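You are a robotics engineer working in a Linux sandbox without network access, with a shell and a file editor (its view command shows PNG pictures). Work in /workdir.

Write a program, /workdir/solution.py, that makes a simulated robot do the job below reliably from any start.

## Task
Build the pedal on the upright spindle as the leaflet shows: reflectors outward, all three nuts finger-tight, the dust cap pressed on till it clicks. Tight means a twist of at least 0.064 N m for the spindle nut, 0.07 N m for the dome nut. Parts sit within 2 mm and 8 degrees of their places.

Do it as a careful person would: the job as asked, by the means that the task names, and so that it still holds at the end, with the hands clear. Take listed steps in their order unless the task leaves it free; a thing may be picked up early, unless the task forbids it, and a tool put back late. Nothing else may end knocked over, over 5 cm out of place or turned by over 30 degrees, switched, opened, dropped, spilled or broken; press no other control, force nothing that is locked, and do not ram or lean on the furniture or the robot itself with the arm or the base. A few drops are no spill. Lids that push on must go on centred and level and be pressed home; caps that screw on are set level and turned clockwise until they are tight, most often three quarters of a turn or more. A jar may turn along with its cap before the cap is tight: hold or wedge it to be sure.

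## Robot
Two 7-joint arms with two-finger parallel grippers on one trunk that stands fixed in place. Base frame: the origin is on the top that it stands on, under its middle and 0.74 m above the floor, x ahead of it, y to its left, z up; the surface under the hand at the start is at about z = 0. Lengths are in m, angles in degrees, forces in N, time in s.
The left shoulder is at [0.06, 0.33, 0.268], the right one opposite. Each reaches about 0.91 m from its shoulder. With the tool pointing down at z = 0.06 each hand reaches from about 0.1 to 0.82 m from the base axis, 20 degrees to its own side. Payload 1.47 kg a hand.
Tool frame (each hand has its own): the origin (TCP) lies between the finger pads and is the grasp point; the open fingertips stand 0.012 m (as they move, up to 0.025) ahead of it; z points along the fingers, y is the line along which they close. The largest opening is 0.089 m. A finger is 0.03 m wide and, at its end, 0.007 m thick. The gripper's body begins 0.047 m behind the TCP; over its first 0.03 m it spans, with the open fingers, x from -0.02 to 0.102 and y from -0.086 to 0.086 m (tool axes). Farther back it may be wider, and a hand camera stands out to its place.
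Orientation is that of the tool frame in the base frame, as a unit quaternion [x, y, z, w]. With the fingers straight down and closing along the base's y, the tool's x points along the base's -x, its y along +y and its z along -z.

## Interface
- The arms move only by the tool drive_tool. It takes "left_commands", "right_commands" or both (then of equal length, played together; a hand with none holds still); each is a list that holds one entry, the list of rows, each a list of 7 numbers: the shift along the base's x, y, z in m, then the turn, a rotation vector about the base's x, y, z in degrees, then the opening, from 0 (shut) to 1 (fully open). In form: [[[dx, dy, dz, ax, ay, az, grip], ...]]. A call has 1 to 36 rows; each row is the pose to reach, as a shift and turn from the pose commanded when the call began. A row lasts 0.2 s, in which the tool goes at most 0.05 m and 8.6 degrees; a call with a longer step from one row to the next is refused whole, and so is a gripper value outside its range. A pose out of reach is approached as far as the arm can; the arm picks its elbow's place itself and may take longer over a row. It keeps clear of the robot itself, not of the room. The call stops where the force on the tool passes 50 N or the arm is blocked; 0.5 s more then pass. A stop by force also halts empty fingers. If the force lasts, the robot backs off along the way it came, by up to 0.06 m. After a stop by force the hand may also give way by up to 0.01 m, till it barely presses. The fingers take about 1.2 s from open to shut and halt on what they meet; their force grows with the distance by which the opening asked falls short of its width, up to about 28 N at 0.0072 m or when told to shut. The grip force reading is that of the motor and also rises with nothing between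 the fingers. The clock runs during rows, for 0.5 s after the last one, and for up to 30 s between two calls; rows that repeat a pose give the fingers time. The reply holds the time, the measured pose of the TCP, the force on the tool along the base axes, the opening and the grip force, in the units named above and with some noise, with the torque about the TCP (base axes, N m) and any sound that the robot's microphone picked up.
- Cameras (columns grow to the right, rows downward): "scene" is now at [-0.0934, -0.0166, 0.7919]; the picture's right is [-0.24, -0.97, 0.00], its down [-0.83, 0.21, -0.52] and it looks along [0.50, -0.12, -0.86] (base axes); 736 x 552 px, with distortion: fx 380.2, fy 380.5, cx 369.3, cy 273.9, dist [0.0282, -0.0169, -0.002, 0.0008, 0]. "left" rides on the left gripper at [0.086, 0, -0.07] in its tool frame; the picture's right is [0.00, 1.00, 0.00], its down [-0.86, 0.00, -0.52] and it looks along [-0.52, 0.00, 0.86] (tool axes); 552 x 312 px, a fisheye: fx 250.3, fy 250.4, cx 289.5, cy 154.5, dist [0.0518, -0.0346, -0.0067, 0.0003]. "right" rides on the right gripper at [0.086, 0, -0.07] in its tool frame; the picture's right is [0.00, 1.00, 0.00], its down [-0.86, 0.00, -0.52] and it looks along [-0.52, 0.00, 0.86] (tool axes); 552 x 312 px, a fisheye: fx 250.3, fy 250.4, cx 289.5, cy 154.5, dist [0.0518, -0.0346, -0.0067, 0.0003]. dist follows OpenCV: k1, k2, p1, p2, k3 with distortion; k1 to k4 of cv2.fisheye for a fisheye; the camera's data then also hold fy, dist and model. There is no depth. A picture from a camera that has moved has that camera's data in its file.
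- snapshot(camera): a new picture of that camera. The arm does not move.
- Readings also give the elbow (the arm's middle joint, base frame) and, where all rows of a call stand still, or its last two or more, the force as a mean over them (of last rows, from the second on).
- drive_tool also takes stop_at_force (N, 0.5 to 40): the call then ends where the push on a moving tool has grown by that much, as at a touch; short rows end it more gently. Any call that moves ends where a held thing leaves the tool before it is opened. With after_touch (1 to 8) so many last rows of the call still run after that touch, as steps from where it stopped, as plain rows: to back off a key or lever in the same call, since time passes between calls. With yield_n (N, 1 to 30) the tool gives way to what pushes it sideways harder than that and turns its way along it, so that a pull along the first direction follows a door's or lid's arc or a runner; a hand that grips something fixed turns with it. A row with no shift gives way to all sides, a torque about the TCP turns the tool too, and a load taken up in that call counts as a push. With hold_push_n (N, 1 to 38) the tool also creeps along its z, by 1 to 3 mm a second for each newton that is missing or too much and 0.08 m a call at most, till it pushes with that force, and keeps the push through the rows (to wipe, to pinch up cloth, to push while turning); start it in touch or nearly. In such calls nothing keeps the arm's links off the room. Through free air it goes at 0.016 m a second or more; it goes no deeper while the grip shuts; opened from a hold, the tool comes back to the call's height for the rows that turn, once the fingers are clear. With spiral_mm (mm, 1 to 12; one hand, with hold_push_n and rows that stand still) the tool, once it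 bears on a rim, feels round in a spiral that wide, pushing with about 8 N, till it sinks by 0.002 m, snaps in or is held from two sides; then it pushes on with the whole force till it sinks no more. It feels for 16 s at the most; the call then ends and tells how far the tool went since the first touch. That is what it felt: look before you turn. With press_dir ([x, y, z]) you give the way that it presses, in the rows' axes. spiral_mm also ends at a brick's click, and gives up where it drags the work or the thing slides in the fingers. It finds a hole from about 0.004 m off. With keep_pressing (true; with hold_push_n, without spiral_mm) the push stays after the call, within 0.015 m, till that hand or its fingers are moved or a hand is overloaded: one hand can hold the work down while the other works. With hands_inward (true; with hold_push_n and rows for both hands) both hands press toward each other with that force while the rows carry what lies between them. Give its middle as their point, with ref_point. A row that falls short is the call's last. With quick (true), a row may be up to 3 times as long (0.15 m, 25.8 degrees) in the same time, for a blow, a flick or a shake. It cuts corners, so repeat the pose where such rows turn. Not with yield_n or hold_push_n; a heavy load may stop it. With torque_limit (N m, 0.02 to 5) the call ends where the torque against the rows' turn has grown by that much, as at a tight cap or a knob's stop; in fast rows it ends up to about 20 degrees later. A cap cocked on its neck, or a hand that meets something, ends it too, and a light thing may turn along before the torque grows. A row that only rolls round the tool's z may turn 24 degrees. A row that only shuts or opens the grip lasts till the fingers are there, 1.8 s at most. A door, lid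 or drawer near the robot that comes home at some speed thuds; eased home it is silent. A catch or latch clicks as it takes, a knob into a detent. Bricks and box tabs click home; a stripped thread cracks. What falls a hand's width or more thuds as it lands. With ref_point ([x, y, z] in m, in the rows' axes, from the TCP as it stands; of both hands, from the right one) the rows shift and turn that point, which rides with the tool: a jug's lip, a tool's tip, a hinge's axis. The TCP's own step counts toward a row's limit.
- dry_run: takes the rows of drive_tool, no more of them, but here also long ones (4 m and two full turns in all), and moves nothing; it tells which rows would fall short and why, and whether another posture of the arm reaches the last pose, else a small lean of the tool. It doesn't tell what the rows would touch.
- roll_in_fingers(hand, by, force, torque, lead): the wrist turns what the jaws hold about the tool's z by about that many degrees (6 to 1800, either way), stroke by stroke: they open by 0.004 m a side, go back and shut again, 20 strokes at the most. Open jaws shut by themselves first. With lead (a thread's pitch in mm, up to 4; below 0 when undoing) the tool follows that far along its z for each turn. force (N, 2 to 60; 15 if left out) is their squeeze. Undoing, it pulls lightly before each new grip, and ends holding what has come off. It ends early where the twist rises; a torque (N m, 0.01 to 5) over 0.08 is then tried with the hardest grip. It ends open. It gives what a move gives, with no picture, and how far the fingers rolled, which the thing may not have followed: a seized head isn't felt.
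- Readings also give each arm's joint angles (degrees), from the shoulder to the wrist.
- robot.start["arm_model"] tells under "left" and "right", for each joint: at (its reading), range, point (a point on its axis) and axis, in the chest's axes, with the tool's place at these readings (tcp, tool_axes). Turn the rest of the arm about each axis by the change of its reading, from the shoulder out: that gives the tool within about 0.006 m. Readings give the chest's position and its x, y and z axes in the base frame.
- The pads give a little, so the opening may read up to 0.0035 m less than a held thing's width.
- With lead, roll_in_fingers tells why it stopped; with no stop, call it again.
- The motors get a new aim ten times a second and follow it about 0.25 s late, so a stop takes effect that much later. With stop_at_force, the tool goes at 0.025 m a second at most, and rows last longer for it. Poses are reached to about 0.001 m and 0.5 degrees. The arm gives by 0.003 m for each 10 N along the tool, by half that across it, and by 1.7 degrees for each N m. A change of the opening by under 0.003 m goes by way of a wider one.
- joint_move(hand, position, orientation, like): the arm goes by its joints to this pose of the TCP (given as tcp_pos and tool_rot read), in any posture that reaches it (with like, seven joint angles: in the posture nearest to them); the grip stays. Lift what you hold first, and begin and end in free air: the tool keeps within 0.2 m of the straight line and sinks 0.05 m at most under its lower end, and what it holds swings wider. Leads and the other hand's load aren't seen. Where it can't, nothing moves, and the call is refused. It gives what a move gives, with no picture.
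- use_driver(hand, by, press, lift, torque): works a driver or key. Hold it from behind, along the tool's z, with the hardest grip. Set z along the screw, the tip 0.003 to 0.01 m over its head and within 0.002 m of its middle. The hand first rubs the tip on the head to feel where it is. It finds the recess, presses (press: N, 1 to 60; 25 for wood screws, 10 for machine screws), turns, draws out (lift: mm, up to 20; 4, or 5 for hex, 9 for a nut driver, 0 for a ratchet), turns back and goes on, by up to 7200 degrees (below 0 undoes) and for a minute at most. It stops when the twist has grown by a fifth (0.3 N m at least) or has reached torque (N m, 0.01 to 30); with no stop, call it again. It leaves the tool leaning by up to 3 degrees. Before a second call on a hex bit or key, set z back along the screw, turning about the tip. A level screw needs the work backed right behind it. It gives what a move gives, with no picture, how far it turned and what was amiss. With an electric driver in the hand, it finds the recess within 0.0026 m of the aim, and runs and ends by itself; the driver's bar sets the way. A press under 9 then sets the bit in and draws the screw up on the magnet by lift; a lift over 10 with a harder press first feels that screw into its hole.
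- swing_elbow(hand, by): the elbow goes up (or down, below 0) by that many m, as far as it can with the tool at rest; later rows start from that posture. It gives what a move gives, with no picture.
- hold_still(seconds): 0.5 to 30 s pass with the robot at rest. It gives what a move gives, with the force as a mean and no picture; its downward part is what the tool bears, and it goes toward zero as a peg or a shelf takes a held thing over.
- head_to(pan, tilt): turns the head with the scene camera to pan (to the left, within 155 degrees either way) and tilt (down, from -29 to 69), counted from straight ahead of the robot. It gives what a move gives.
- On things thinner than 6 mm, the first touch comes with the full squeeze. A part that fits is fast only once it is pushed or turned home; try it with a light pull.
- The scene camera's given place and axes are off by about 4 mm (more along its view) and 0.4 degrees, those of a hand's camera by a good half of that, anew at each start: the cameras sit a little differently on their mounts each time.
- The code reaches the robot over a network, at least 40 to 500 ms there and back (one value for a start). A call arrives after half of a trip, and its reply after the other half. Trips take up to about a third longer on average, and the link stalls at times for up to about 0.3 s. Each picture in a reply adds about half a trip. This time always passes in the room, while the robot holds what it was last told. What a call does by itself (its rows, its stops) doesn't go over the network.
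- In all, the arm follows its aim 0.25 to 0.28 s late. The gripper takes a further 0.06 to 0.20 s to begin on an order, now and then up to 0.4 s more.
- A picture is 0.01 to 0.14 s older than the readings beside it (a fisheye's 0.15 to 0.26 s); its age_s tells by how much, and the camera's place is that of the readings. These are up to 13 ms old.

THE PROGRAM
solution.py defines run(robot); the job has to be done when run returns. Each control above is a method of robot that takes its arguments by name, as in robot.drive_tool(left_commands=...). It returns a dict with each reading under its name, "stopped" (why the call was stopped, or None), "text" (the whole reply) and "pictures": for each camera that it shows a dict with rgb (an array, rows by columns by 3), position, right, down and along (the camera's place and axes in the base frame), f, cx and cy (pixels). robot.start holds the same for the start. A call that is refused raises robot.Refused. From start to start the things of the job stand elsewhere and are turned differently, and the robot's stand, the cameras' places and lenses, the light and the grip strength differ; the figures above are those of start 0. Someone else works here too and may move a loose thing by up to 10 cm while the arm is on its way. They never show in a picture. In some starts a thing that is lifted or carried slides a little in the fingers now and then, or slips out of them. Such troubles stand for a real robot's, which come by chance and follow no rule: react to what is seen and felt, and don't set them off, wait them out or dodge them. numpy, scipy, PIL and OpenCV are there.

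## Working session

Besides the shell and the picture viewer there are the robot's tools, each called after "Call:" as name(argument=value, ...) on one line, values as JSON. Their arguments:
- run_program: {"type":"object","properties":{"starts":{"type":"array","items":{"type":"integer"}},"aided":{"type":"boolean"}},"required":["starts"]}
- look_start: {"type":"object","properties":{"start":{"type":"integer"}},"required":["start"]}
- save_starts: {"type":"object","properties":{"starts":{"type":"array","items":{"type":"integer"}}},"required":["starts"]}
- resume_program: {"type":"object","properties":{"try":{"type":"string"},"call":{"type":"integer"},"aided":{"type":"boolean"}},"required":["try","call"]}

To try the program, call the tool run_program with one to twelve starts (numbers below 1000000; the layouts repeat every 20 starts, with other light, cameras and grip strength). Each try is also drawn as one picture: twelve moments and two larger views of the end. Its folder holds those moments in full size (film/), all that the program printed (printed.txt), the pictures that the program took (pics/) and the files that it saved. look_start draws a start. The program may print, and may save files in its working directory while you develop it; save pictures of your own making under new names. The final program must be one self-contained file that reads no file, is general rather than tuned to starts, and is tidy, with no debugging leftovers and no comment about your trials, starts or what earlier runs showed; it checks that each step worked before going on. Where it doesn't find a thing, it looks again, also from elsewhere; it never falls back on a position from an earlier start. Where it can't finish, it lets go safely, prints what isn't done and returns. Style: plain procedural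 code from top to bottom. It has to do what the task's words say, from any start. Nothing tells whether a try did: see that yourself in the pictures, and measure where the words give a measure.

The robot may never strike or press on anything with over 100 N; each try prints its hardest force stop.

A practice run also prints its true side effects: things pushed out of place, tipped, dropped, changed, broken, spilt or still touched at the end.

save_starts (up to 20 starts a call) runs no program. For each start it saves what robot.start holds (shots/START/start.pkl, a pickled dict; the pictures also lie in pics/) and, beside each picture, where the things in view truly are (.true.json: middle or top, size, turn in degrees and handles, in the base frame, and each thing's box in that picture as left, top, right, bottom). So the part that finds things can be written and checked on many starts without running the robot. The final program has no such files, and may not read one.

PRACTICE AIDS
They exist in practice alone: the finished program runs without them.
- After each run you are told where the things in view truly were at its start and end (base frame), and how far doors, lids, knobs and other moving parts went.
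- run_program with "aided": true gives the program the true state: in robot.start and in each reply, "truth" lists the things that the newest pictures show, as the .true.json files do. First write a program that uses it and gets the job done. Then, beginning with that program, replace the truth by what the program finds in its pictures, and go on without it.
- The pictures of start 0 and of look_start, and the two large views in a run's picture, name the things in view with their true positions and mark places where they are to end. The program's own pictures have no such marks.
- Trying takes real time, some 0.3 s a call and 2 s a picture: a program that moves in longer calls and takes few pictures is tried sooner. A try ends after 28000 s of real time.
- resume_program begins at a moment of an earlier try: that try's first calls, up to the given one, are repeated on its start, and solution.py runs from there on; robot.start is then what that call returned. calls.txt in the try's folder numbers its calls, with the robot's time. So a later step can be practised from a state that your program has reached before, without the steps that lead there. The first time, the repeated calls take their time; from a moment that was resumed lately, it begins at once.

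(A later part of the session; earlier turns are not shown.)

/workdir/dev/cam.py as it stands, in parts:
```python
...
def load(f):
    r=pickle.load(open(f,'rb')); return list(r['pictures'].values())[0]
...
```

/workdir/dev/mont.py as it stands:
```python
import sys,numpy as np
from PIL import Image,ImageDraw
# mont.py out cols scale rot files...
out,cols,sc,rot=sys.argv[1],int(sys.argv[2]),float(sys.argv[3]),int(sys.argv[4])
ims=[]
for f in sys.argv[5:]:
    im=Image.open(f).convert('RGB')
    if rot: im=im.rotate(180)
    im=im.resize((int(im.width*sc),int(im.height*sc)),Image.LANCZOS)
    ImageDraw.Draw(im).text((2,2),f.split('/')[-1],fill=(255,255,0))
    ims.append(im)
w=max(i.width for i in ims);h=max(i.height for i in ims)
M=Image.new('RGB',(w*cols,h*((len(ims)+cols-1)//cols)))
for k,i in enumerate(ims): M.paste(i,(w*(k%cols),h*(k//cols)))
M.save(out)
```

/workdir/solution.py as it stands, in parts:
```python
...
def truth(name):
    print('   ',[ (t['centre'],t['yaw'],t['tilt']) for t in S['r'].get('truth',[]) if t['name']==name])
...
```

```bash
cd /workdir; python - <<'E'
import json,glob,pickle,numpy as np
names=['pedal barrel','rubber tread','dome nut','dust cap','large bearing','spindle nut','pedal end plate']
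for s in range(20):
    T={}
    for c in('scene','left','right'):
        d=json.load(open(f'shots/{s}/pics/000_{c}.true.json'))
        for t in d['things']: T[(t['name'],tuple(t['centre']))]=t
    print(s,end=' ')
    for n in names:
        for t in T.values():
            if t['name']==n: print(n.split()[-1][:5],'(%d,%d,%d y%d%s)'%(*[round(v*1000) for v in t['centre']],t['yaw'],' T%d'%t['tilt'] if t['tilt'] else ''),end=' ')
    print()
st=pickle.load(open('shots/0/start.pkl','rb'))
print(st.keys()); print(st['arm_model']['right'])
print(d.keys())
E
```

```text
0 barre (420,25,52 y-90) tread (486,-225,31 y-55) tread (453,-128,31 y159) nut (362,-359,7 y98) nut (501,-139,7 y-40) cap (240,-89,10 y60) beari (286,59,25 y-90) nut (346,-9,25 y-90) plate (295,-258,19 y-87) 
1 barre (245,-34,42 y74) tread (261,-206,31 y-145) tread (246,-150,31 y2) nut (175,-353,7 y-26) nut (485,-165,7 y5) cap (269,-269,10 y-115) beari (328,98,25 y-92) nut (385,28,25 y-92) plate (379,-254,19 y-91) 
2 barre (427,-255,42 y81) tread (128,-441,31 y73) tread (365,-266,31 y-23) nut (190,-275,7 y-63) nut (304,-263,13 y100) cap (125,-77,10 y-81) beari (233,-60,25 y-84) nut (300,-122,25 y-84) plate (274,-386,19 y-90) 
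3 barre (286,-145,43 y6 T5) tread (464,-168,31 y4) tread (177,-110,31 y180) nut (435,-131,7 y126) nut (393,-397,17 y-141) cap (88,-81,10 y-144) beari (308,-2,25 y-91) nut (367,-72,25 y-91) plate (347,-322,19 y-105) 
4 barre (421,-196,42 y-92) tread (471,-416,31 y33) tread (252,-180,31 y-49) nut (319,-123,7 y27) nut (185,-175,7 y55) cap (173,-103,10 y151) beari (286,9,25 y-90) nut (346,-59,25 y-90) plate (228,-341,19 y-86) 
5 barre (344,-137,42 y133) tread (162,-409,31 y107) tread (308,-290,41 y-1) nut (142,-83,7 y137) nut (319,-381,7 y25) cap (17,-208,10 y56) beari (186,59,25 y-90) nut (246,-9,25 y-90) plate (226,-285,19 y-90) 
6 barre (111,-152,42 y142) tread (224,-315,41 y-1) tread (217,-72,12 y74 T90) nut (195,-190,7 y-66) nut (193,-242,7 y-45) cap (389,-127,10 y59) beari (232,41,25 y-90) nut (292,-27,25 y-90) plate (292,-270,19 y-92) 
7 barre (113,-132,42 y2) tread (204,-421,12 y-157 T90) tread (404,-280,31 y-59) nut (223,-175,7 y36) nut (472,-385,7 y134) cap (403,-197,10 y-25) beari (237,24,25 y-85) nut (302,-39,25 y-85) plate (226,-303,19 y-83) 
8 barre (473,-26,52 y59) tread (426,-136,31 y162) tread (488,-291,12 y-8 T90) nut (186,-92,7 y100) nut (487,-201,7 y167) cap (241,-128,10 y140) beari (312,47,25 y-91) nut (371,-23,25 y-91) plate (317,-257,19 y-108) 
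9 barre (147,-467,42 y-56) tread (272,-634,31 y12) tread (159,-588,31 y168) nut (428,-556,17 y59) nut (281,-581,17 y-146) cap (283,-375,10 y-54) beari (194,-222,25 y-86) nut (258,-286,25 y-86) plate (326,-535,19 y-90) 
10 barre (339,19,42 y35) tread (386,-80,31 y-107) tread (73,-189,31 y9) nut (147,-99,7 y155) nut (392,-128,7 y-121) cap (333,-90,10 y-53) beari (95,58,25 y-80) nut (167,2,25 y-80) plate (221,-277,19 y-91) 
11 barre (439,-172,42 y54) tread (265,-148,12 y-75 T90) tread (408,-83,31 y-169) nut (475,-407,7 y61) nut (284,-77,7 y39) cap (537,106,10 y-155) beari (286,59,25 y-90) nut (346,-9,25 y-90) plate (218,-316,19 y-75) 
12 barre (158,-63,42 y132) tread (177,-261,31 y90) tread (287,-448,31 y-154) nut (194,-207,7 y44) nut (250,-190,7 y-24) cap (195,-140,10 y86) beari (286,9,25 y-90) nut (346,-59,25 y-90) plate (342,-340,19 y-90) 
13 barre (31,-155,42 y-51) tread (406,-377,31 y30) tread (363,-179,31 y64) nut (324,-96,7 y60) nut (324,-256,17 y119) cap (309,-165,10 y-128) beari (195,50,25 y-91) nut (254,-20,25 y-91) plate (224,-301,19 y-93) 
14 barre (179,-145,42 y5) tread (234,-339,31 y-68) tread (158,2,31 y55) nut (388,-241,17 y131) nut (194,-216,7 y74) cap (500,-358,10 y-127) beari (281,106,25 y-95) nut (335,33,25 y-95) plate (338,-238,19 y-92) 
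15 barre (450,-59,42 y79) tread (420,-263,31 y137) tread (410,-355,31 y154) nut (374,-28,6 y-4 T90) cap (157,31,10 y78) beari (286,109,25 y-90) nut (346,41,25 y-90) plate (227,-254,19 y-70) 
16 barre (330,-117,48 y-76) tread (155,-152,31 y-50) tread (87,-73,31 y-116) nut (430,-299,17 y114) nut (419,-89,7 y-58) cap (200,-101,10 y-96) beari (236,59,25 y-90) nut (296,-9,25 y-90) plate (290,-315,19 y-108) 
17 barre (450,-80,42 y-179) tread (361,-453,31 y-128) tread (139,-240,31 y-97) nut (463,-425,7 y-147) nut (493,-175,7 y-41) cap (161,-367,10 y115) beari (193,-20,25 y-82) nut (262,-79,25 y-82) plate (324,-311,19 y-93) 
18 barre (202,-138,42 y-96) tread (265,-140,37 y-177) tread (369,-148,31 y72) nut (402,-375,7 y-44) nut (203,-420,7 y-90) cap (61,-77,10 y18) beari (167,53,25 y-94) nut (222,-19,25 y-94) plate (235,-284,19 y-100) 
19 barre (495,-71,42 y92) tread (226,-225,31 y5) tread (253,-321,31 y59) nut (237,-281,7 y77) nut (411,-379,17 y33) cap (181,-362,10 y-6) beari (286,-41,25 y-90) nut (346,-109,25 y-90) plate (316,-422,19 y-93) 
dict_keys(['stopped', 'text', 'time_s', 'left_tcp_pos', 'left_tool_rot', 'left_ft_force', 'left_wrist_torque', 'left_opening', 'left_gripper_force', 'left_joint angles', 'left_elbow', 'right_tcp_pos', 'right_tool_rot', 'right_ft_force', 'right_wrist_torque', 'right_opening', 'right_gripper_force', 'right_joint angles', 'right_elbow', 'chest position', 'chest axes', 'head pan, tilt', 'pictures', 'arm_model'])
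{'at': [74.62, -51.9, -37.22, 120.53, -29.22, 102.97, -137.78], 'range': [[-175.0, 175.0], [-116.0, 118.0], [-175.0, 175.0], [-3.0, 181.0], [-175.0, 175.0], [-95.0, 178.0], [-175.0, 175.0]], 'point': [[0.06, -0.33, 0.0], [0.06, -0.33, 0.0], [-0.0011, -0.5523, 0.1808], [0.0363, -0.5358, 0.2137], [0.2973, -0.3497, 0.3571], [0.2973, -0.3497, 0.3571], [0.3536, -0.2984, 0.2603]], 'axis': [[0.0, 0.0, 1.0], [-0.9642, 0.2651, 0.0], [-0.2086, -0.7587, 0.6171], [-0.6689, 0.571, 0.4759], [0.7206, 0.6554, 0.2263], [-0.673, 0.7397, 0.0004], [0.0012, 0.0017, -1.0]], 'slides': [False, False, False, False, False, False, False], 'tcp': [0.3538, -0.2981, 0.1105], 'tool_axes': [[-1.0, -0.0013, -0.0012], [-0.0013, 1.0, 0.0017], [0.0012, 0.0017, -1.0]]}
dict_keys(['time_s', 'things'])
```

```bash
cd /workdir; python - <<'E'
from PIL import Image
import pickle
ims=[]
for s in range(20):
    st=pickle.load(open(f'shots/{s}/start.pkl','rb'))
    ims.append(Image.fromarray(st['pictures']['scene']['rgb']))
for k in range(2):
    M=Image.new('RGB',(4*490,3*368))
    for i,im in enumerate(ims[k*12:k*12+12]): M.paste(im.resize((490,368),Image.LANCZOS),(490*(i%4),368*(i//4)))
    M.save(f'pics/all{k}.png')
E
```

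```text
(no output)
```

View /workdir/pics/all0.png

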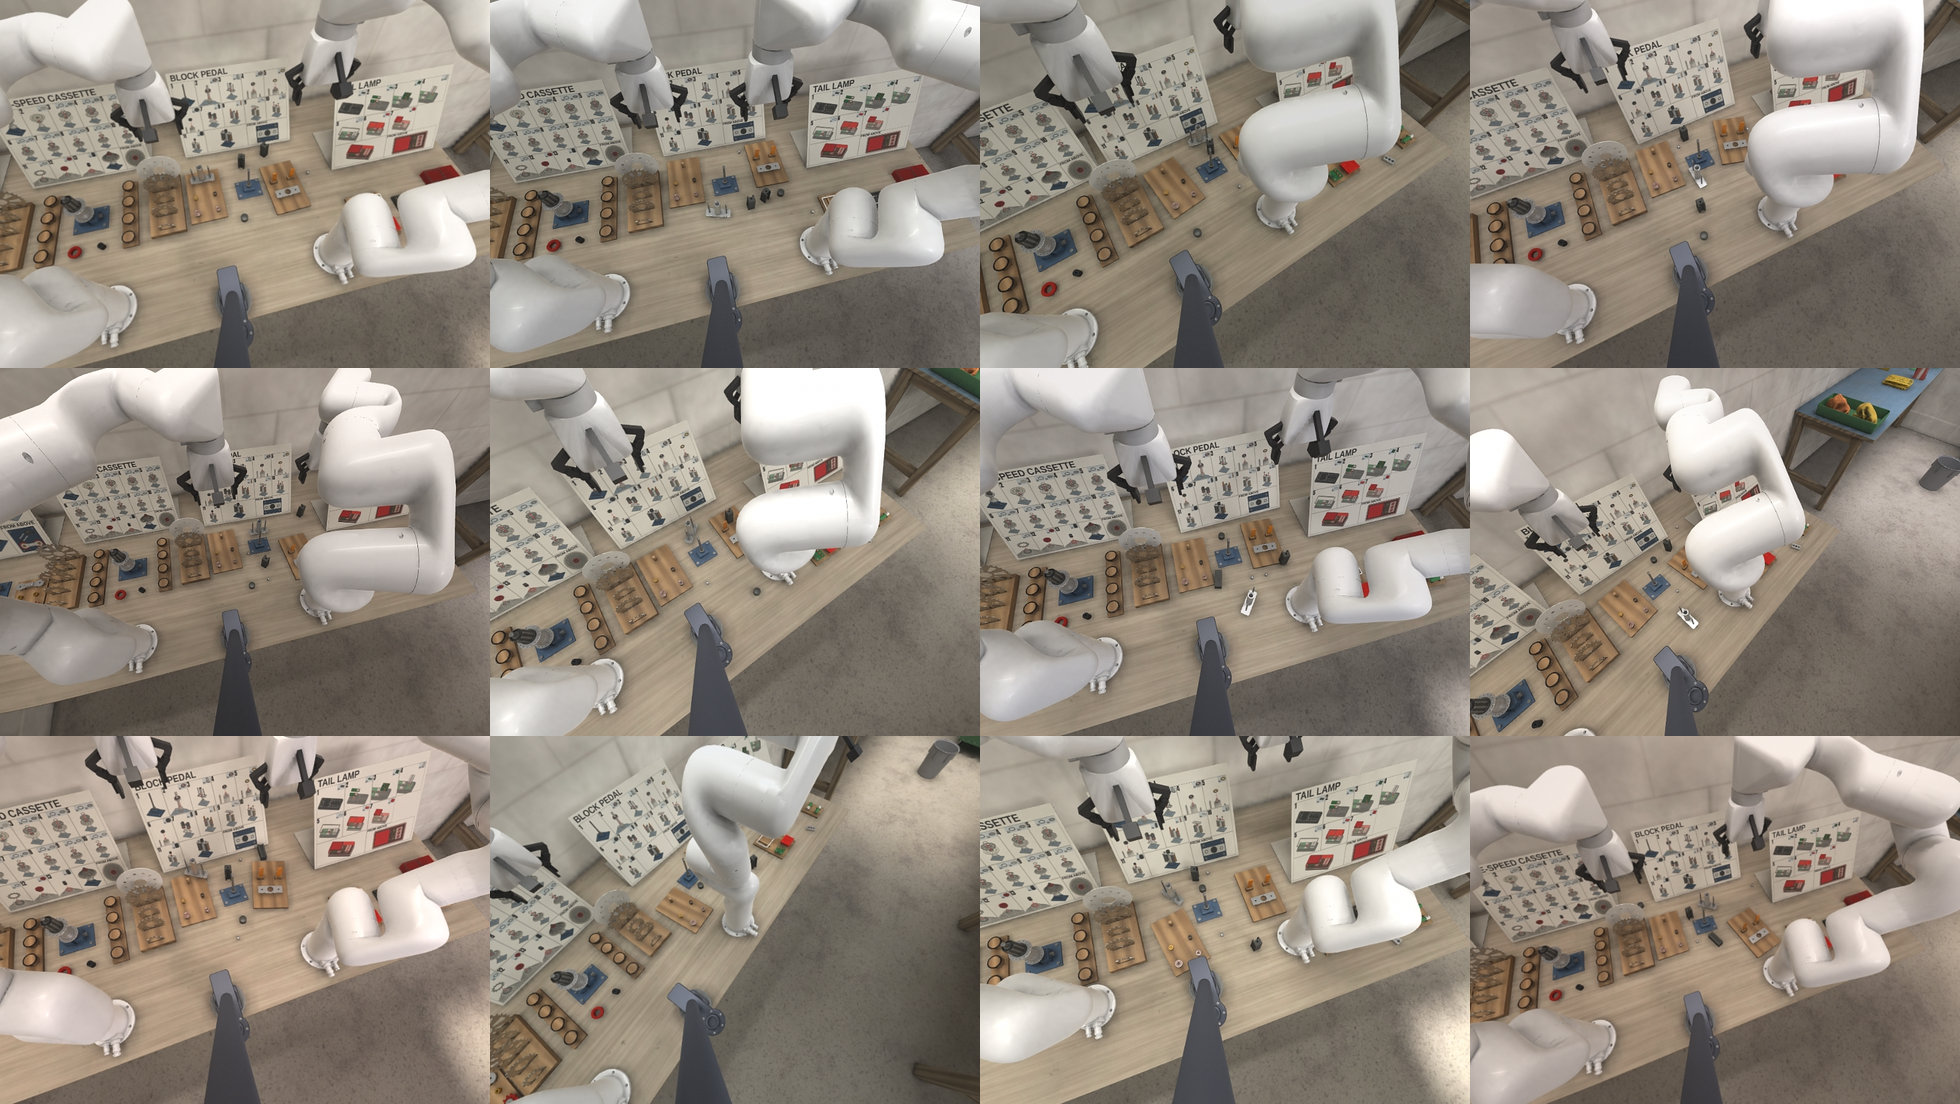

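```bash
mkdir -p /workdir/src; cd /workdir; cat > src/a_motion.py <<'E'
"""Builds the block pedal on its spindle with the right hand and that hand's camera.

Lengths are in mm and angles in degrees; they are converted where the robot is called.
A pose is a 4 x 4 matrix in the base frame.
"""
from types import SimpleNamespace

import cv2
import numpy as np
from scipy import ndimage
from scipy.optimize import least_squares
from scipy.spatial.transform import Rotation

FULL_OPENING = 89.0
ROW_SHIFT, ROW_TURN, ROW_ROLL, MAX_ROWS = 45.0, 8.3, 22.0, 36
UP = np.array([0.0, 0.0, 1.0])

arm = SimpleNamespace(robot=None, reading=None, aim=None, opening=FULL_OPENING, base=None, heard=[])


class Trouble(Exception):
    """A step did not work."""


# ---------------------------------------------------------------- poses

def shift(x=0.0, y=0.0, z=0.0):
    pose = np.eye(4)
    pose[:3, 3] = x, y, z
    return pose


def turn(x=0.0, y=0.0, z=0.0):
    """The pose of a rotation vector."""
    pose = np.eye(4)
    pose[:3, :3] = Rotation.from_rotvec([x, y, z], degrees=True).as_matrix()
    return pose


def apply(pose, points):
    return np.asarray(points, float) @ pose[:3, :3].T + pose[:3, 3]


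def inverse(pose):
    return np.linalg.inv(pose)


def wrap(angle, period=360.0):
    return (angle + period / 2) % period - period / 2


def bearing(vector):
    return np.degrees(np.arctan2(vector[1], vector[0]))


def heading(angle):
    return np.array([np.cos(np.radians(angle)), np.sin(np.radians(angle)), 0.0])


def turn_between(start, end):
    return Rotation.from_matrix(end[:3, :3] @ start[:3, :3].T).as_rotvec(degrees=True)


def hand_pose(point, yaw, lean=0.0):
    """Fingers down with the camera looking along yaw; a lean points the fingers against that way."""
    return shift(*point) @ turn(z=yaw) @ turn(y=180 + lean)


def hand_yaw(pose):
    return bearing(pose[:3, 1]) - 90


# ---------------------------------------------------------------- moving the hand

def measured(hand="right"):
    pose = shift(*np.array(arm.reading[hand + "_tcp_pos"]) * 1000)
    pose[:3, :3] = Rotation.from_quat(arm.reading[hand + "_tool_rot"]).as_matrix()
    return pose


def gap():
    return arm.reading["right_opening"] * 1000


def between(start, end, step=ROW_SHIFT, angle=ROW_TURN):
    """Poses along the straight way from start to end."""
    way, spin = end[:3, 3] - start[:3, 3], turn_between(start, end)
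    count = int(max(1, np.ceil(np.linalg.norm(way) / step), np.ceil(np.linalg.norm(spin) / angle)))
    poses = []
    for part in np.arange(1, count + 1) / count:
        pose = turn(*spin * part) @ start
        pose[:3, 3] = start[:3, 3] + way * part
        poses.append(pose)
    return poses


def rows_for(start, poses, openings):
    return [[*map(float, (pose[:3, 3] - start[:3, 3]) / 1000), *map(float, turn_between(start, pose)),
             float(np.clip(opening / FULL_OPENING, 0, 1))] for pose, opening in zip(poses, openings)]


def drive(poses, openings=None, **options):
    """Plays the poses, one a row; returns why it stopped, or None."""
    openings = [arm.opening] * len(poses) if openings is None else openings
    first = 0
    while first < len(poses):
        last = first + 1
        while (last < min(len(poses), first + MAX_ROWS)
               and np.linalg.norm(turn_between(arm.aim, poses[last])) < 170):
            last += 1
        rows = rows_for(arm.aim, poses[first:last], openings[first:last])
        arm.reading = arm.robot.drive_tool(right_commands=[rows], **options)
        arm.aim, arm.opening, first = poses[last - 1], openings[last - 1], last
        now = measured()
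        astray = (np.linalg.norm(now[:3, 3] - arm.aim[:3, 3]) > 6
                  or np.linalg.norm(turn_between(now, arm.aim)) > 3)
        if arm.reading["stopped"] or astray or "hold_push_n" in options:
            arm.aim = now
        if arm.reading["stopped"]:
            return arm.reading["stopped"]
        if astray and "hold_push_n" not in options:
            return "the hand fell short"
    return None


def wrist_roll_at(pose):
    """The last joint's reading to be expected there, within half a turn of its middle."""
    now = measured()
    swing = wrap(bearing(pose[:3, 3] - arm.base) - bearing(now[:3, 3] - arm.base))
    return wrap(arm.reading["right_joint angles"][6] + swing - hand_yaw(pose) + hand_yaw(now))


def way_across(start, end):
    """Poses from start to end that keep off the arm's own base and within the wrist's range."""
    ends = [pose[:3, 3] - arm.base for pose in (start, end)]
    swing = wrap(bearing(ends[1]) - bearing(ends[0]))
    spin = swing - wrist_roll_at(end) + wrist_roll_at(start)
    leans = [np.degrees(np.arctan2(-pose[:3, 2] @ heading(hand_yaw(pose)), -pose[2, 2])) for pose in (start, end)]
    radii = [np.hypot(*point[:2]) for point in ends]
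    length = np.linalg.norm([np.radians(swing) * max(radii), radii[1] - radii[0], ends[1][2] - ends[0][2]])
    count = int(max(1, np.ceil(length / 40), np.ceil(np.hypot(spin, leans[1] - leans[0]) / 8)))
    poses = []
    for part in np.arange(1, count) / count:
        point = heading(bearing(ends[0]) + swing * part) * (radii[0] + (radii[1] - radii[0]) * part)
        point[2] = ends[0][2] + (ends[1][2] - ends[0][2]) * part
        poses.append(hand_pose(arm.base + point, hand_yaw(start) + spin * part,
                               leans[0] + (leans[1] - leans[0]) * part))
    return poses + between(poses[-1] if poses else start, end)
E
cat > dev/s1.py <<'E'

import pickle
def run(robot):
    arm.robot=robot; arm.reading=robot.start; arm.aim=measured()
    arm.base=np.array([60.,-330,0])
    L=measured('left')
    ps=between(L,hand_pose([250,450,350],30))
    arm.reading=robot.drive_tool(left_commands=[rows_for(L,ps,[89]*len(ps))])
    print(arm.reading['left_tcp_pos'],arm.reading['left_joint angles'],arm.reading['stopped'])
    out=[];truth={}
    V=[(400,-260,-35),(400,-90,-10),(400,80,0),(220,30,0),(230,-130,0),(220,-120,-180),(220,50,-180),(400,80,-180),(400,-90,-180),(400,-260,-180),(280,-290,-180),(250,-460,-180),
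       (400,-430,-180),(400,-600,-180),(230,-620,-180),(230,-580,20),(400,-580,10),(400,-420,25)]
    for x,y,yaw in V:
        P=hand_pose([x,y,240],yaw)
        ps=way_across(arm.aim,P)
        s=drive(ps+[P])
        r=robot.snapshot(camera='right')
        out.append(r['pictures']['right'])
        for t in r.get('truth',[]): truth[(t['name'],tuple(np.round(t['centre'],2)))]=t
        print(x,y,yaw,len(ps),np.round(arm.reading['right_joint angles']).astype(int).tolist(),s or '')
    r=robot.snapshot(camera='scene')
    pickle.dump(dict(pics=out,scene=r['pictures']['scene'],truth=list(truth.values())),open('survey.pkl','wb'))
    print('t',arm.reading['time_s'])
E
cat src/a_motion.py dev/s1.py > solution.py
```

```text
(no output)
```

Call:
run_program(starts=[0,9], aided=true)

```text
start 0: the program ran to its end; ended at 48 s after 39 calls; force stops 0; side effects: none; picture: runs/014_start0/film.png
truly, at the start (base frame, m): large bearing middle [0.286, 0.059, 0.025], turned -90.0 degrees; pedal barrel middle [0.42, 0.025, 0.052], turned -90.0 degrees; small bearing middle [0.286, -0.009, 0.025], turned -90.0 degrees; brass washer middle [0.346, 0.059, 0.023], turned -90.0 degrees; pedal end plate middle [0.295, -0.258, 0.019], turned -87.0 degrees; rubber tread middle [0.486, -0.225, 0.031], turned -55.0 degrees; amber reflector middle [0.35, -0.287, 0.041], turned 3.0 degrees; rubber tread middle [0.453, -0.128, 0.031], turned 159.0 degrees; amber reflector middle [0.347, -0.223, 0.041], turned 3.0 degrees; spindle nut middle [0.346, -0.009, 0.025], turned -90.0 degrees; dust cap middle [0.24, -0.089, 0.01], turned 60.0 degrees; dome nut middle [0.362, -0.359, 0.007], turned 98.0 degrees; dome nut middle [0.501, -0.139, 0.007], turned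 -40.0 degrees; spoke guard middle [0.451, 0.16, 0.077], turned -90.0 degrees; shiny twenty-eight-tooth sprocket middle [0.403, 0.16, 0.065], turned -90.0 degrees; shiny sixteen-tooth sprocket middle [0.354, 0.16, 0.041], turned -90.0 degrees
truly, at the end (base frame, m): large bearing middle [0.286, 0.059, 0.025], turned -90.0 degrees; pedal barrel middle [0.42, 0.025, 0.052], turned -90.0 degrees; small bearing middle [0.286, -0.009, 0.025], turned -90.0 degrees; brass washer middle [0.346, 0.059, 0.023], turned -90.0 degrees; pedal end plate middle [0.295, -0.258, 0.019], turned -87.0 degrees; rubber tread middle [0.486, -0.225, 0.031], turned -55.0 degrees; amber reflector middle [0.35, -0.287, 0.041], turned 3.0 degrees; rubber tread middle [0.453, -0.128, 0.031], turned 159.0 degrees; amber reflector middle [0.347, -0.223, 0.041], turned 3.0 degrees; spindle nut middle [0.346, -0.009, 0.025], turned -90.0 degrees; dust cap middle [0.24, -0.089, 0.01], turned 60.0 degrees; dome nut middle [0.362, -0.359, 0.007], turned 98.0 degrees; dome nut middle [0.501, -0.139, 0.007], turned -40.0 degrees; leaflet middle [0.447, -0.66, 0.133], turned -90.0 degrees; peg board middle [0.327, -0.256, 0.012], turned -87.0 degrees; white seal middle [0.184, -0.505, 0.019], turned -90.0 degrees
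[0.252, 0.452, 0.3509] [24.1, -60.7, -27.4, 133.5, -24.5, 103.1, -146.1] None
400 -260 -35 5 [71, -39, -49, 137, -30, 74, -107] 
400 -90 -10 5 [96, -19, -56, 126, -17, 66, -121] 
400 80 0 5 [99, 20, -57, 100, 17, 70, -142] 
220 30 0 6 [116, -22, -44, 130, -16, 67, -100] 
230 -130 0 5 [97, -56, -35, 150, -29, 82, -100] 
220 -120 -180 23 [51, -43, 1, 151, 1, 72, 52] 
220 50 -180 5 [53, -11, 13, 127, 3, 64, 65] 
400 80 -180 5 [44, 12, 7, 100, -2, 68, 51] 
400 -90 -180 5 [40, -11, -4, 126, -1, 64, 36] 
400 -260 -180 5 [29, -26, -15, 139, -7, 66, 18] 
280 -290 -180 4 [26, -55, -11, 156, -10, 78, 21] 
250 -460 -180 5 [12, -64, -32, 153, -29, 87, -2] 
400 -430 -180 5 [30, -31, -40, 136, -21, 69, 2] 
400 -600 -180 5 [33, -19, -65, 122, -19, 67, -23] 
230 -620 -180 5 [5, -48, -51, 138, -36, 79, -27] 
230 -580 20 20 [-33, -36, -19, 145, -12, 70, 116] 
400 -580 10 5 [-26, -10, -10, 125, -2, 65, 135] 
400 -420 25 5 [-17, -23, 2, 138, 1, 66, 140] 
t 47.7

start 9: the program ran to its end; ended at 66 s after 40 calls; force stops 0; side effects: none; picture: runs/014_start9/film.png
truly, at the start (base frame, m): large bearing middle [0.194, -0.222, 0.025], turned -86.0 degrees; pedal barrel middle [0.147, -0.467, 0.042], turned -56.0 degrees; small bearing middle [0.199, -0.29, 0.025], turned -86.0 degrees; brass washer middle [0.254, -0.218, 0.023], turned -86.0 degrees; pedal end plate middle [0.326, -0.535, 0.019], turned -90.0 degrees; rubber tread middle [0.272, -0.634, 0.031], turned 12.0 degrees; amber reflector middle [0.38, -0.567, 0.041], turned 0.0 degrees; rubber tread middle [0.159, -0.588, 0.031], turned 168.0 degrees; amber reflector middle [0.38, -0.503, 0.041], turned 0.0 degrees; spindle nut middle [0.258, -0.286, 0.025], turned -86.0 degrees; dust cap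 middle [0.283, -0.375, 0.01], turned -54.0 degrees; dome nut middle [0.428, -0.556, 0.017], turned 59.0 degrees; dome nut middle [0.281, -0.581, 0.017], turned -146.0 degrees; spoke guard middle [0.451, -0.09, 0.077], turned -90.0 degrees; shiny twenty-eight-tooth sprocket middle [0.403, -0.09, 0.065], turned -90.0 degrees; sprocket spacer middle [0.449, 0.032, 0.027], turned -90.0 degrees
truly, at the end (base frame, m): large bearing middle [0.194, -0.222, 0.025], turned -86.0 degrees; pedal barrel middle [0.147, -0.467, 0.042], turned -56.0 degrees; small bearing middle [0.199, -0.29, 0.025], turned -86.0 degrees; brass washer middle [0.254, -0.218, 0.023], turned -86.0 degrees; pedal end plate middle [0.326, -0.535, 0.019], turned -90.0 degrees; rubber tread middle [0.272, -0.634, 0.031], turned 12.0 degrees; amber reflector middle [0.38, -0.567, 0.041], turned 0.0 degrees; rubber tread middle [0.159, -0.588, 0.031], turned 168.0 degrees; amber reflector middle [0.38, -0.503, 0.041], turned 0.0 degrees; spindle nut middle [0.258, -0.286, 0.025], turned -86.0 degrees; dust cap middle [0.283, -0.375, 0.01], turned -54.0 degrees; dome nut middle [0.428, -0.556, 0.017], turned 59.0 degrees; dome nut middle [0.281, -0.581, 0.017], turned -146.0 degrees; leaflet middle [0.596, -0.424, 0.133], turned -94.0 degrees; peg board middle [0.358, -0.535, 0.012], turned -90.0 degrees; peg board middle [0.268, -0.251, 0.019], turned -86.0 degrees
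[0.2512, 0.448, 0.3491] [7.7, -55.3, -20.6, 135.2, -17.1, 97.9, -156.7] None
400 -260 -35 41 [-5, -25, 14, 139, 7, 66, -140] 
400 -90 -10 5 [7, -12, 26, 126, 6, 64, -139] 
400 80 0 5 [18, 14, 36, 101, -9, 68, -124] 
220 30 0 6 [22, -20, 40, 130, 14, 66, -126] 
230 -130 0 5 [24, -47, 20, 151, 15, 74, -146] 
220 -120 -180 23 [-19, -73, 46, 146, 44, 97, 4] 
220 50 -180 5 [-28, -62, 66, 122, 54, 93, 23] 
400 80 -180 5 [-66, -51, 88, 97, 51, 87, 17] 
400 -90 -180 5 [-53, -49, 68, 123, 45, 83, -2] 
400 -260 -180 5 [-56, -46, 54, 136, 36, 79, -21] 
280 -290 -180 4 [-42, -69, 35, 154, 32, 91, -27] 
250 -460 -180 5 [-57, -54, 17, 154, 14, 79, -50] 
400 -430 -180 5 [-58, -29, 36, 137, 18, 68, -32] 
400 -600 -180 5 [-69, -8, 29, 123, 4, 65, -42] 
230 -620 -180 5 [-75, -28, 13, 140, 7, 67, -66] 
230 -580 20 20 [-108, -48, 41, 144, 30, 78, 76] 
400 -580 10 5 [-119, -37, 69, 123, 36, 75, 105] 
400 -420 25 5 [-89, -52, 57, 135, 42, 83, 102] 
t 65.0
```

```bash
cd /workdir; ls -la --time-style=full-iso runs/014_start0 runs/014_start9 | cut -c25-; ls -la --time-style=full-iso runs/014_start0/pics | cut -c25- | head -8; head -8 runs/014_start0/calls.txt; for d in runs/0*; do echo $d $(stat -c %y $d/printed.txt | cut -c12-19) $(wc -l < $d/calls.txt) $(ls $d/pics | grep -c png) $(tail -1 $d/calls.txt | cut -c1-40); done
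```

```text
t     4096 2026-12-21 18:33:29.219594325 +0000 .
t     4096 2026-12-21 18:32:09.927590531 +0000 ..
t      765 1970-01-01 00:00:00.000000000 +0000 calls.txt
t     4096 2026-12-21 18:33:29.199594324 +0000 film
t  1467813 1970-01-01 00:00:00.000000000 +0000 film.png
t     4096 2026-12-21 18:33:12.320999321 +0000 pics
t      956 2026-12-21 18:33:12.379593520 +0000 printed.txt
t     6670 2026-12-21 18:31:48.040258042 +0000 solution.py
t 10532098 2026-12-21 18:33:12.379593520 +0000 survey.pkl



t     4096 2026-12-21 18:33:52.503595440 +0000 .
t     4096 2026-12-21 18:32:09.927590531 +0000 ..
t      791 1970-01-01 00:00:00.000000000 +0000 calls.txt
t     4096 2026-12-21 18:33:52.479595439 +0000 film
t  1627950 1970-01-01 00:00:00.000000000 +0000 film.png
t     4096 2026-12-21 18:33:36.659886211 +0000 pics
t      948 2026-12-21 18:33:36.711594684 +0000 printed.txt
t     6670 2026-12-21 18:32:09.939003474 +0000 solution.py
t 10532422 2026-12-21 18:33:36.711594684 +0000 survey.pkl

   4096 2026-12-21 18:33:12.320999321 +0000 .
   4096 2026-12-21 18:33:29.219594325 +0000 ..
    272 1970-01-01 00:00:00.000000000 +0000 000_left.json
 255257 1970-01-01 00:00:00.000000000 +0000 000_left.png
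    271 1970-01-01 00:00:00.000000000 +0000 000_right.json
 229877 1970-01-01 00:00:00.000000000 +0000 000_right.png
    278 1970-01-01 00:00:00.000000000 +0000 000_scene.json
1 3.2 s drive_tool
2 5.0 s drive_tool
3 5.3 s snapshot
4 7.3 s drive_tool
5 7.4 s snapshot
6 9.4 s drive_tool
7 9.5 s snapshot
8 11.6 s drive_tool
runs/002_start0 17:16:21 22 13 22 21.1 s snapshot
runs/003_start0 17:19:27 57 14 57 78.2 s snapshot
runs/004_start0 17:21:50 73 6 73 67.3 s dry_run
runs/005_start0 17:25:29 49 22 49 59.1 s snapshot
runs/006_start0 17:34:20 19 14 19 21.2 s snapshot
runs/007_start0 17:37:59 33 11 33 33.9 s snapshot
runs/008_start0 17:42:32 146 13 146 191.6 s snapshot
runs/009_start0 17:45:47 120 2 120 148.8 s snapshot
runs/010_start0 17:47:01 152 2 152 163.7 s snapshot
runs/011_start0 17:58:23 164 16 164 490.4 s snapshot
runs/012_start0 18:01:47 46 12 46 95.0 s snapshot
runs/013_start0 18:17:10 287 31 287 627.0 s snapshot
runs/014_start0 18:33:12 39 22 39 48.0 s snapshot
runs/014_start9 18:33:36 40 22 40 65.8 s snapshot
```

```bash
cd /workdir; python dev/mont.py pics/a.png 3 1 1 $(ls runs/014_start0/pics/*right.png | tail -18)
```

```text
(no output)
```

View /workdir/pics/a.png

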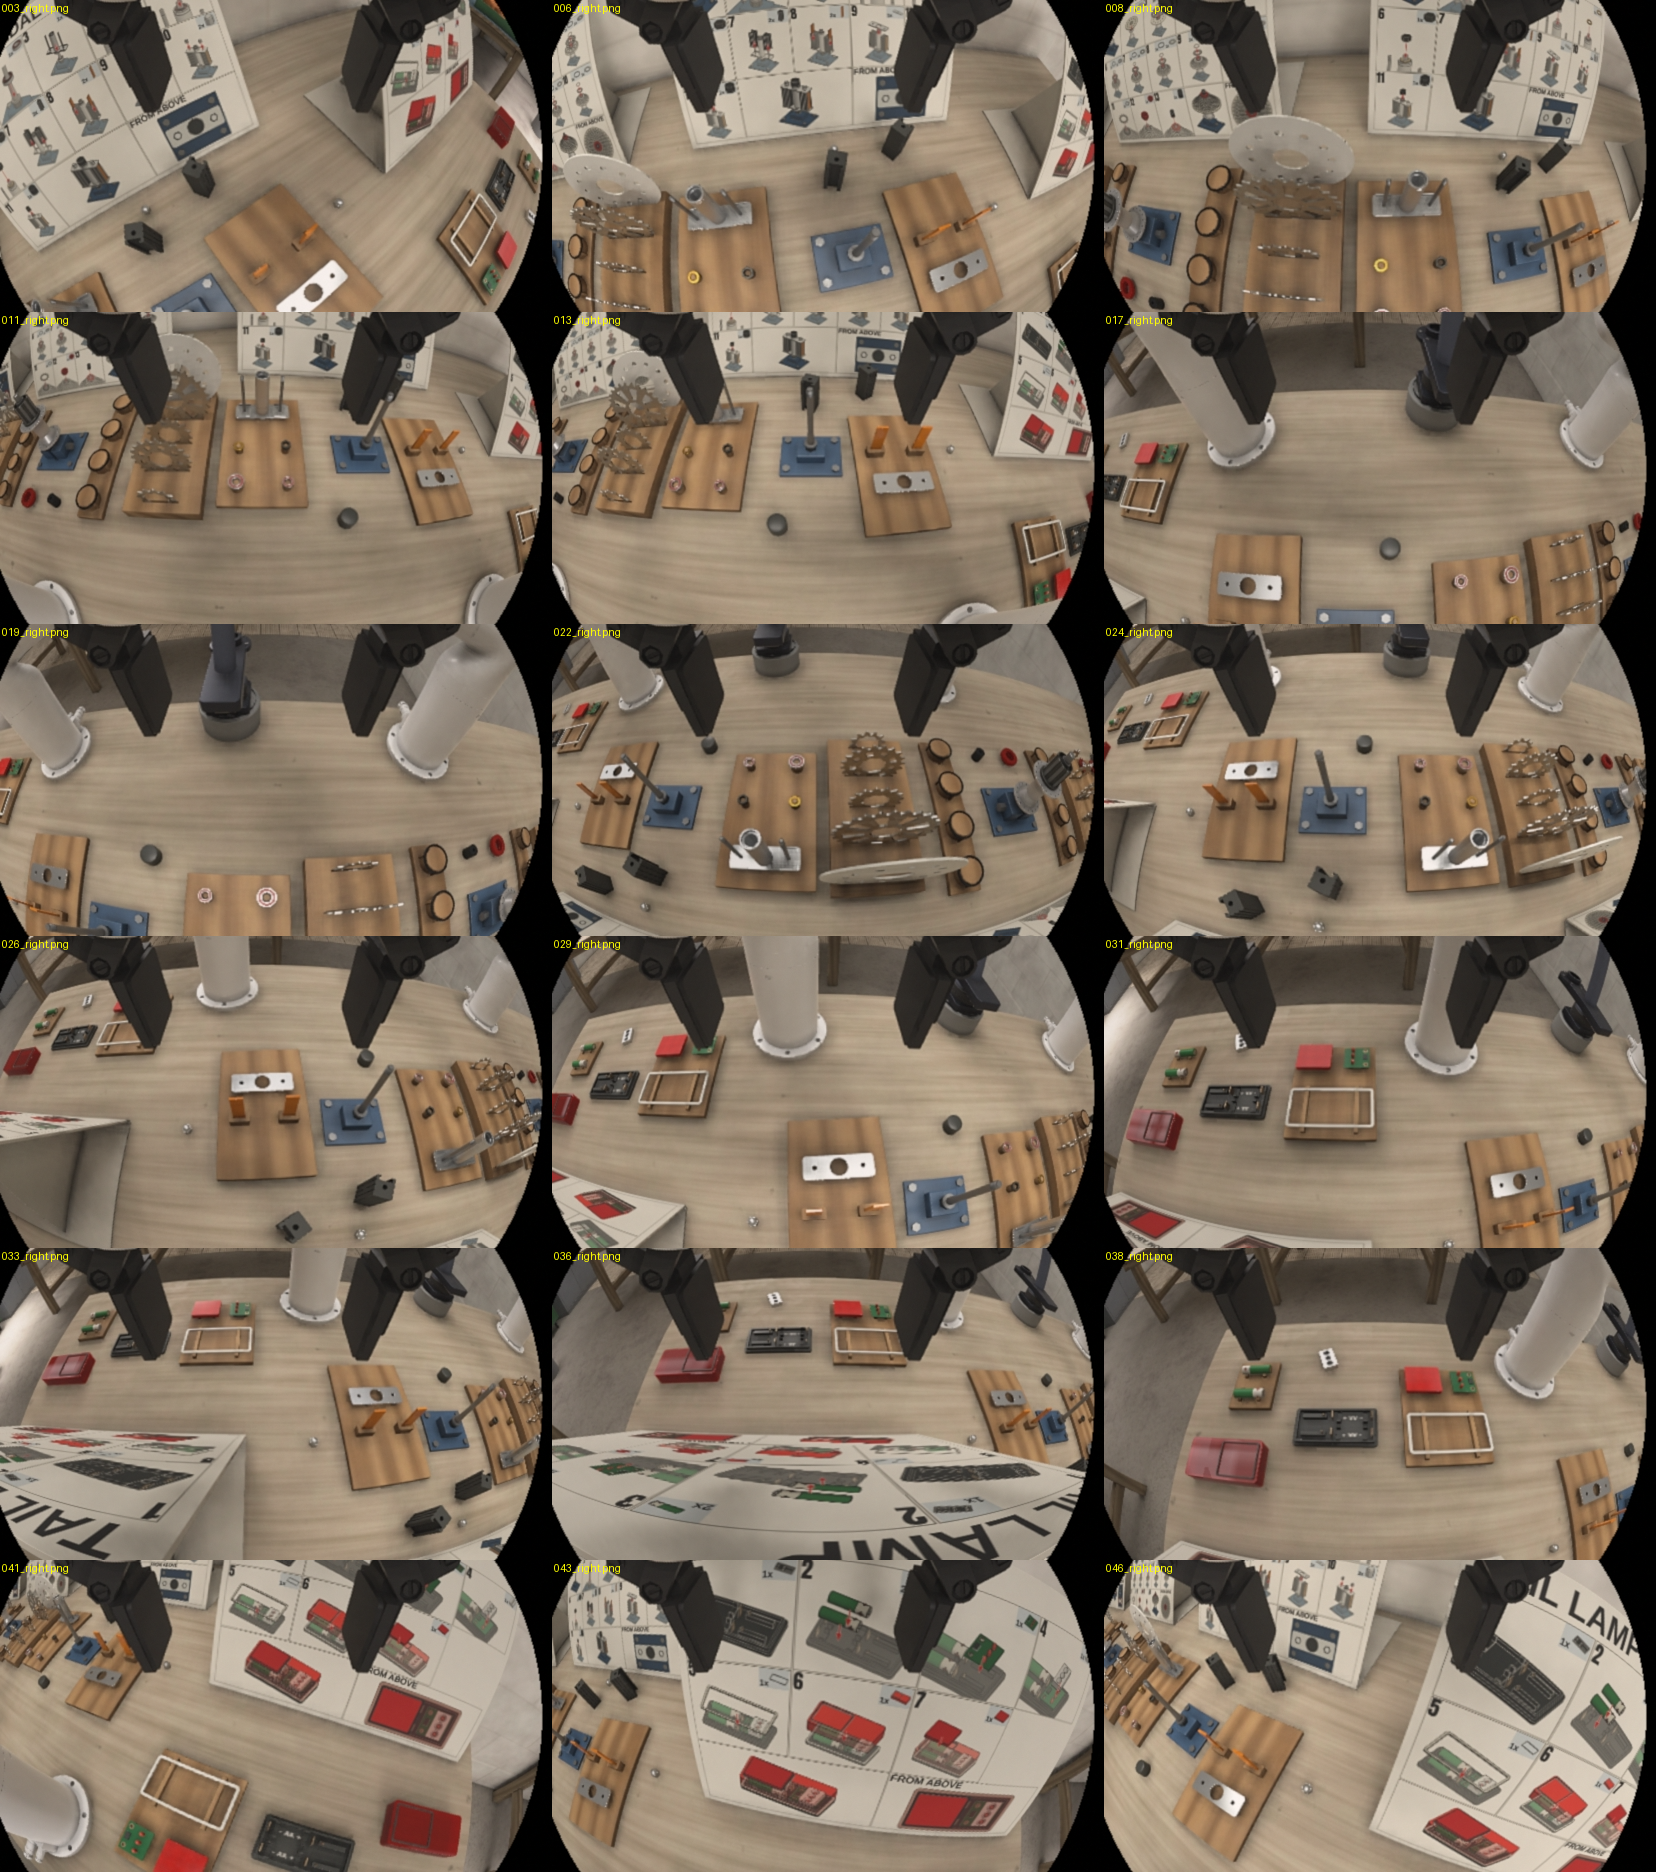

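```bash
cd /workdir; cat > src/b_camera.py <<'E'


# ---------------------------------------------------------------- the hand's camera

camera = SimpleNamespace(mount=np.eye(4), wood=None)


def make_view(picture, opening=FULL_OPENING):
    """A picture with the place of its camera, as given and without the mount's error."""
    pose = shift(*np.array(picture["position"]) * 1000)
    axes = np.array([picture["right"], picture["down"], picture["along"]]).T
    pose[:3, :3] = Rotation.from_matrix(axes).as_matrix()
    rgb = picture["rgb"].astype(np.float32)
    return SimpleNamespace(rgb=rgb, pose=pose, opening=opening, dist=picture["dist"],
                           focal=np.array([picture["f"], picture["fy"]]),
                           centre=np.array([picture["cx"], picture["cy"]]),
                           light=cv2.GaussianBlur((rgb / 150) ** 2.2 * 68, (0, 0), 0.5))


def eye(view):
    return (view.pose @ camera.mount)[:3, 3]


def project(view, points):
    """Where points of the base frame appear in the fisheye picture."""
    pose = view.pose @ camera.mount
    local = (points - pose[:3, 3]) @ pose[:3, :3]
    off_axis = np.maximum(np.hypot(local[..., 0], local[..., 1]), 1e-9)
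    angle = np.minimum(np.arctan2(off_axis, local[..., 2]), 1.3)
    k, square = view.dist, angle * angle
    radius = angle * (1 + square * (k[0] + square * (k[1] + square * (k[2] + square * k[3]))))
    return local[..., :2] * (radius / off_axis)[..., None] * view.focal + view.centre


def sample(image, pixels, method=cv2.INTER_LINEAR):
    """The image's values at an array of pixels of any shape; zero outside of it."""
    flat = pixels.reshape(-1, 2).astype(np.float32)
    width = 1024
    padded = np.pad(flat, ((0, -len(flat) % width or width), (0, 0))).reshape(-1, width, 2)
    values = cv2.remap(image, padded, None, method).reshape(-1, *image.shape[2:])
    return values[:len(flat)].reshape(*pixels.shape[:-1], *image.shape[2:])


def plane(low, high, step, z):
    xs, ys = np.arange(low[0], high[0], step), np.arange(low[1], high[1], step)
    return np.stack(np.broadcast_arrays(xs[:, None], ys[None, :], float(z)), -1)
E
cat > dev/lib.py <<'E'
import glob,pickle,sys,os,time
from PIL import Image
exec(''.join(open(f).read() for f in sorted(glob.glob('/workdir/src/*.py'))))
def save(name,im,sc=1):
    im=np.clip(im,0,255).astype('uint8')
    if sc!=1: im=cv2.resize(im,None,fx=sc,fy=sc,interpolation=cv2.INTER_CUBIC if sc>1 else cv2.INTER_AREA)
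    Image.fromarray(im).save('/workdir/pics/'+name+'.png')
def tile(ims,cols):
    ims=[np.repeat(i[...,None],3,2) if i.ndim==2 else i for i in ims]
    h=max(i.shape[0] for i in ims);w=max(i.shape[1] for i in ims)
    ims=[np.pad(i,((0,h-i.shape[0]+2),(0,w-i.shape[1]+2),(0,0))) for i in ims]
    while len(ims)%cols: ims.append(ims[0]*0)
    return np.vstack([np.hstack(ims[i:i+cols]) for i in range(0,len(ims),cols)])
E
cat > dev/t4.py <<'E'
exec(open('/workdir/dev/lib.py').read())
ims=[]
for s in (0,9):
    d=pickle.load(open(f'runs/014_start{s}/survey.pkl','rb'))
    V=[make_view(p) for p in d['pics']]
    print(d['pics'][0].keys())
    for k in (1,8):
        rgb=cv2.GaussianBlur(V[k].rgb,(0,0),0.8)+4
        L=np.log(rgb)
        a=L[...,0]-L[...,2]; b=L[...,1]-(L[...,0]+L[...,2])/2
        ims+= [V[k].rgb,128+a*150,128+b*500]
    G=plane((0,-700),(600,200),1.5,0)
    print([np.round(np.median(sample(v.rgb,project(v,G)).reshape(-1,3)[sample(v.rgb,project(v,G)).reshape(-1,3)[:,0]>60],0)).tolist() for v in V])
save('a',tile(ims,3))
E
python dev/t4.py
```

```text
dict_keys(['position', 'right', 'down', 'along', 'f', 'cx', 'cy', 'fy', 'dist', 'model', 'age_s', 'rgb'])
[[151.0, 132.0, 112.0], [155.0, 134.0, 113.0], [147.0, 126.0, 105.0], [144.0, 126.0, 105.0], [153.0, 132.0, 111.0], [149.0, 130.0, 110.0], [154.0, 134.0, 113.0], [142.0, 125.0, 106.0], [159.0, 139.0, 117.0], [155.0, 137.0, 115.0], [161.0, 141.0, 119.0], [157.0, 137.0, 116.0], [158.0, 139.0, 118.0], [161.0, 143.0, 122.0], [160.0, 141.0, 119.0], [159.0, 140.0, 118.0], [161.0, 143.0, 121.0], [174.0, 153.0, 129.0]]
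dict_keys(['position', 'right', 'down', 'along', 'f', 'cx', 'cy', 'fy', 'dist', 'model', 'age_s', 'rgb'])
[[147.0, 132.0, 111.0], [143.0, 126.0, 106.0], [143.0, 127.0, 108.0], [145.0, 129.0, 109.0], [153.0, 135.0, 114.0], [147.0, 131.0, 110.0], [137.0, 122.0, 103.0], [156.0, 140.0, 119.0], [150.0, 134.0, 114.0], [139.0, 124.0, 105.0], [140.0, 125.0, 106.0], [152.0, 136.0, 114.0], [144.0, 129.0, 109.0], [157.0, 141.0, 119.0], [160.0, 144.0, 122.0], [129.0, 114.0, 96.0], [142.0, 126.0, 107.0], [145.0, 129.0, 110.0]]
```

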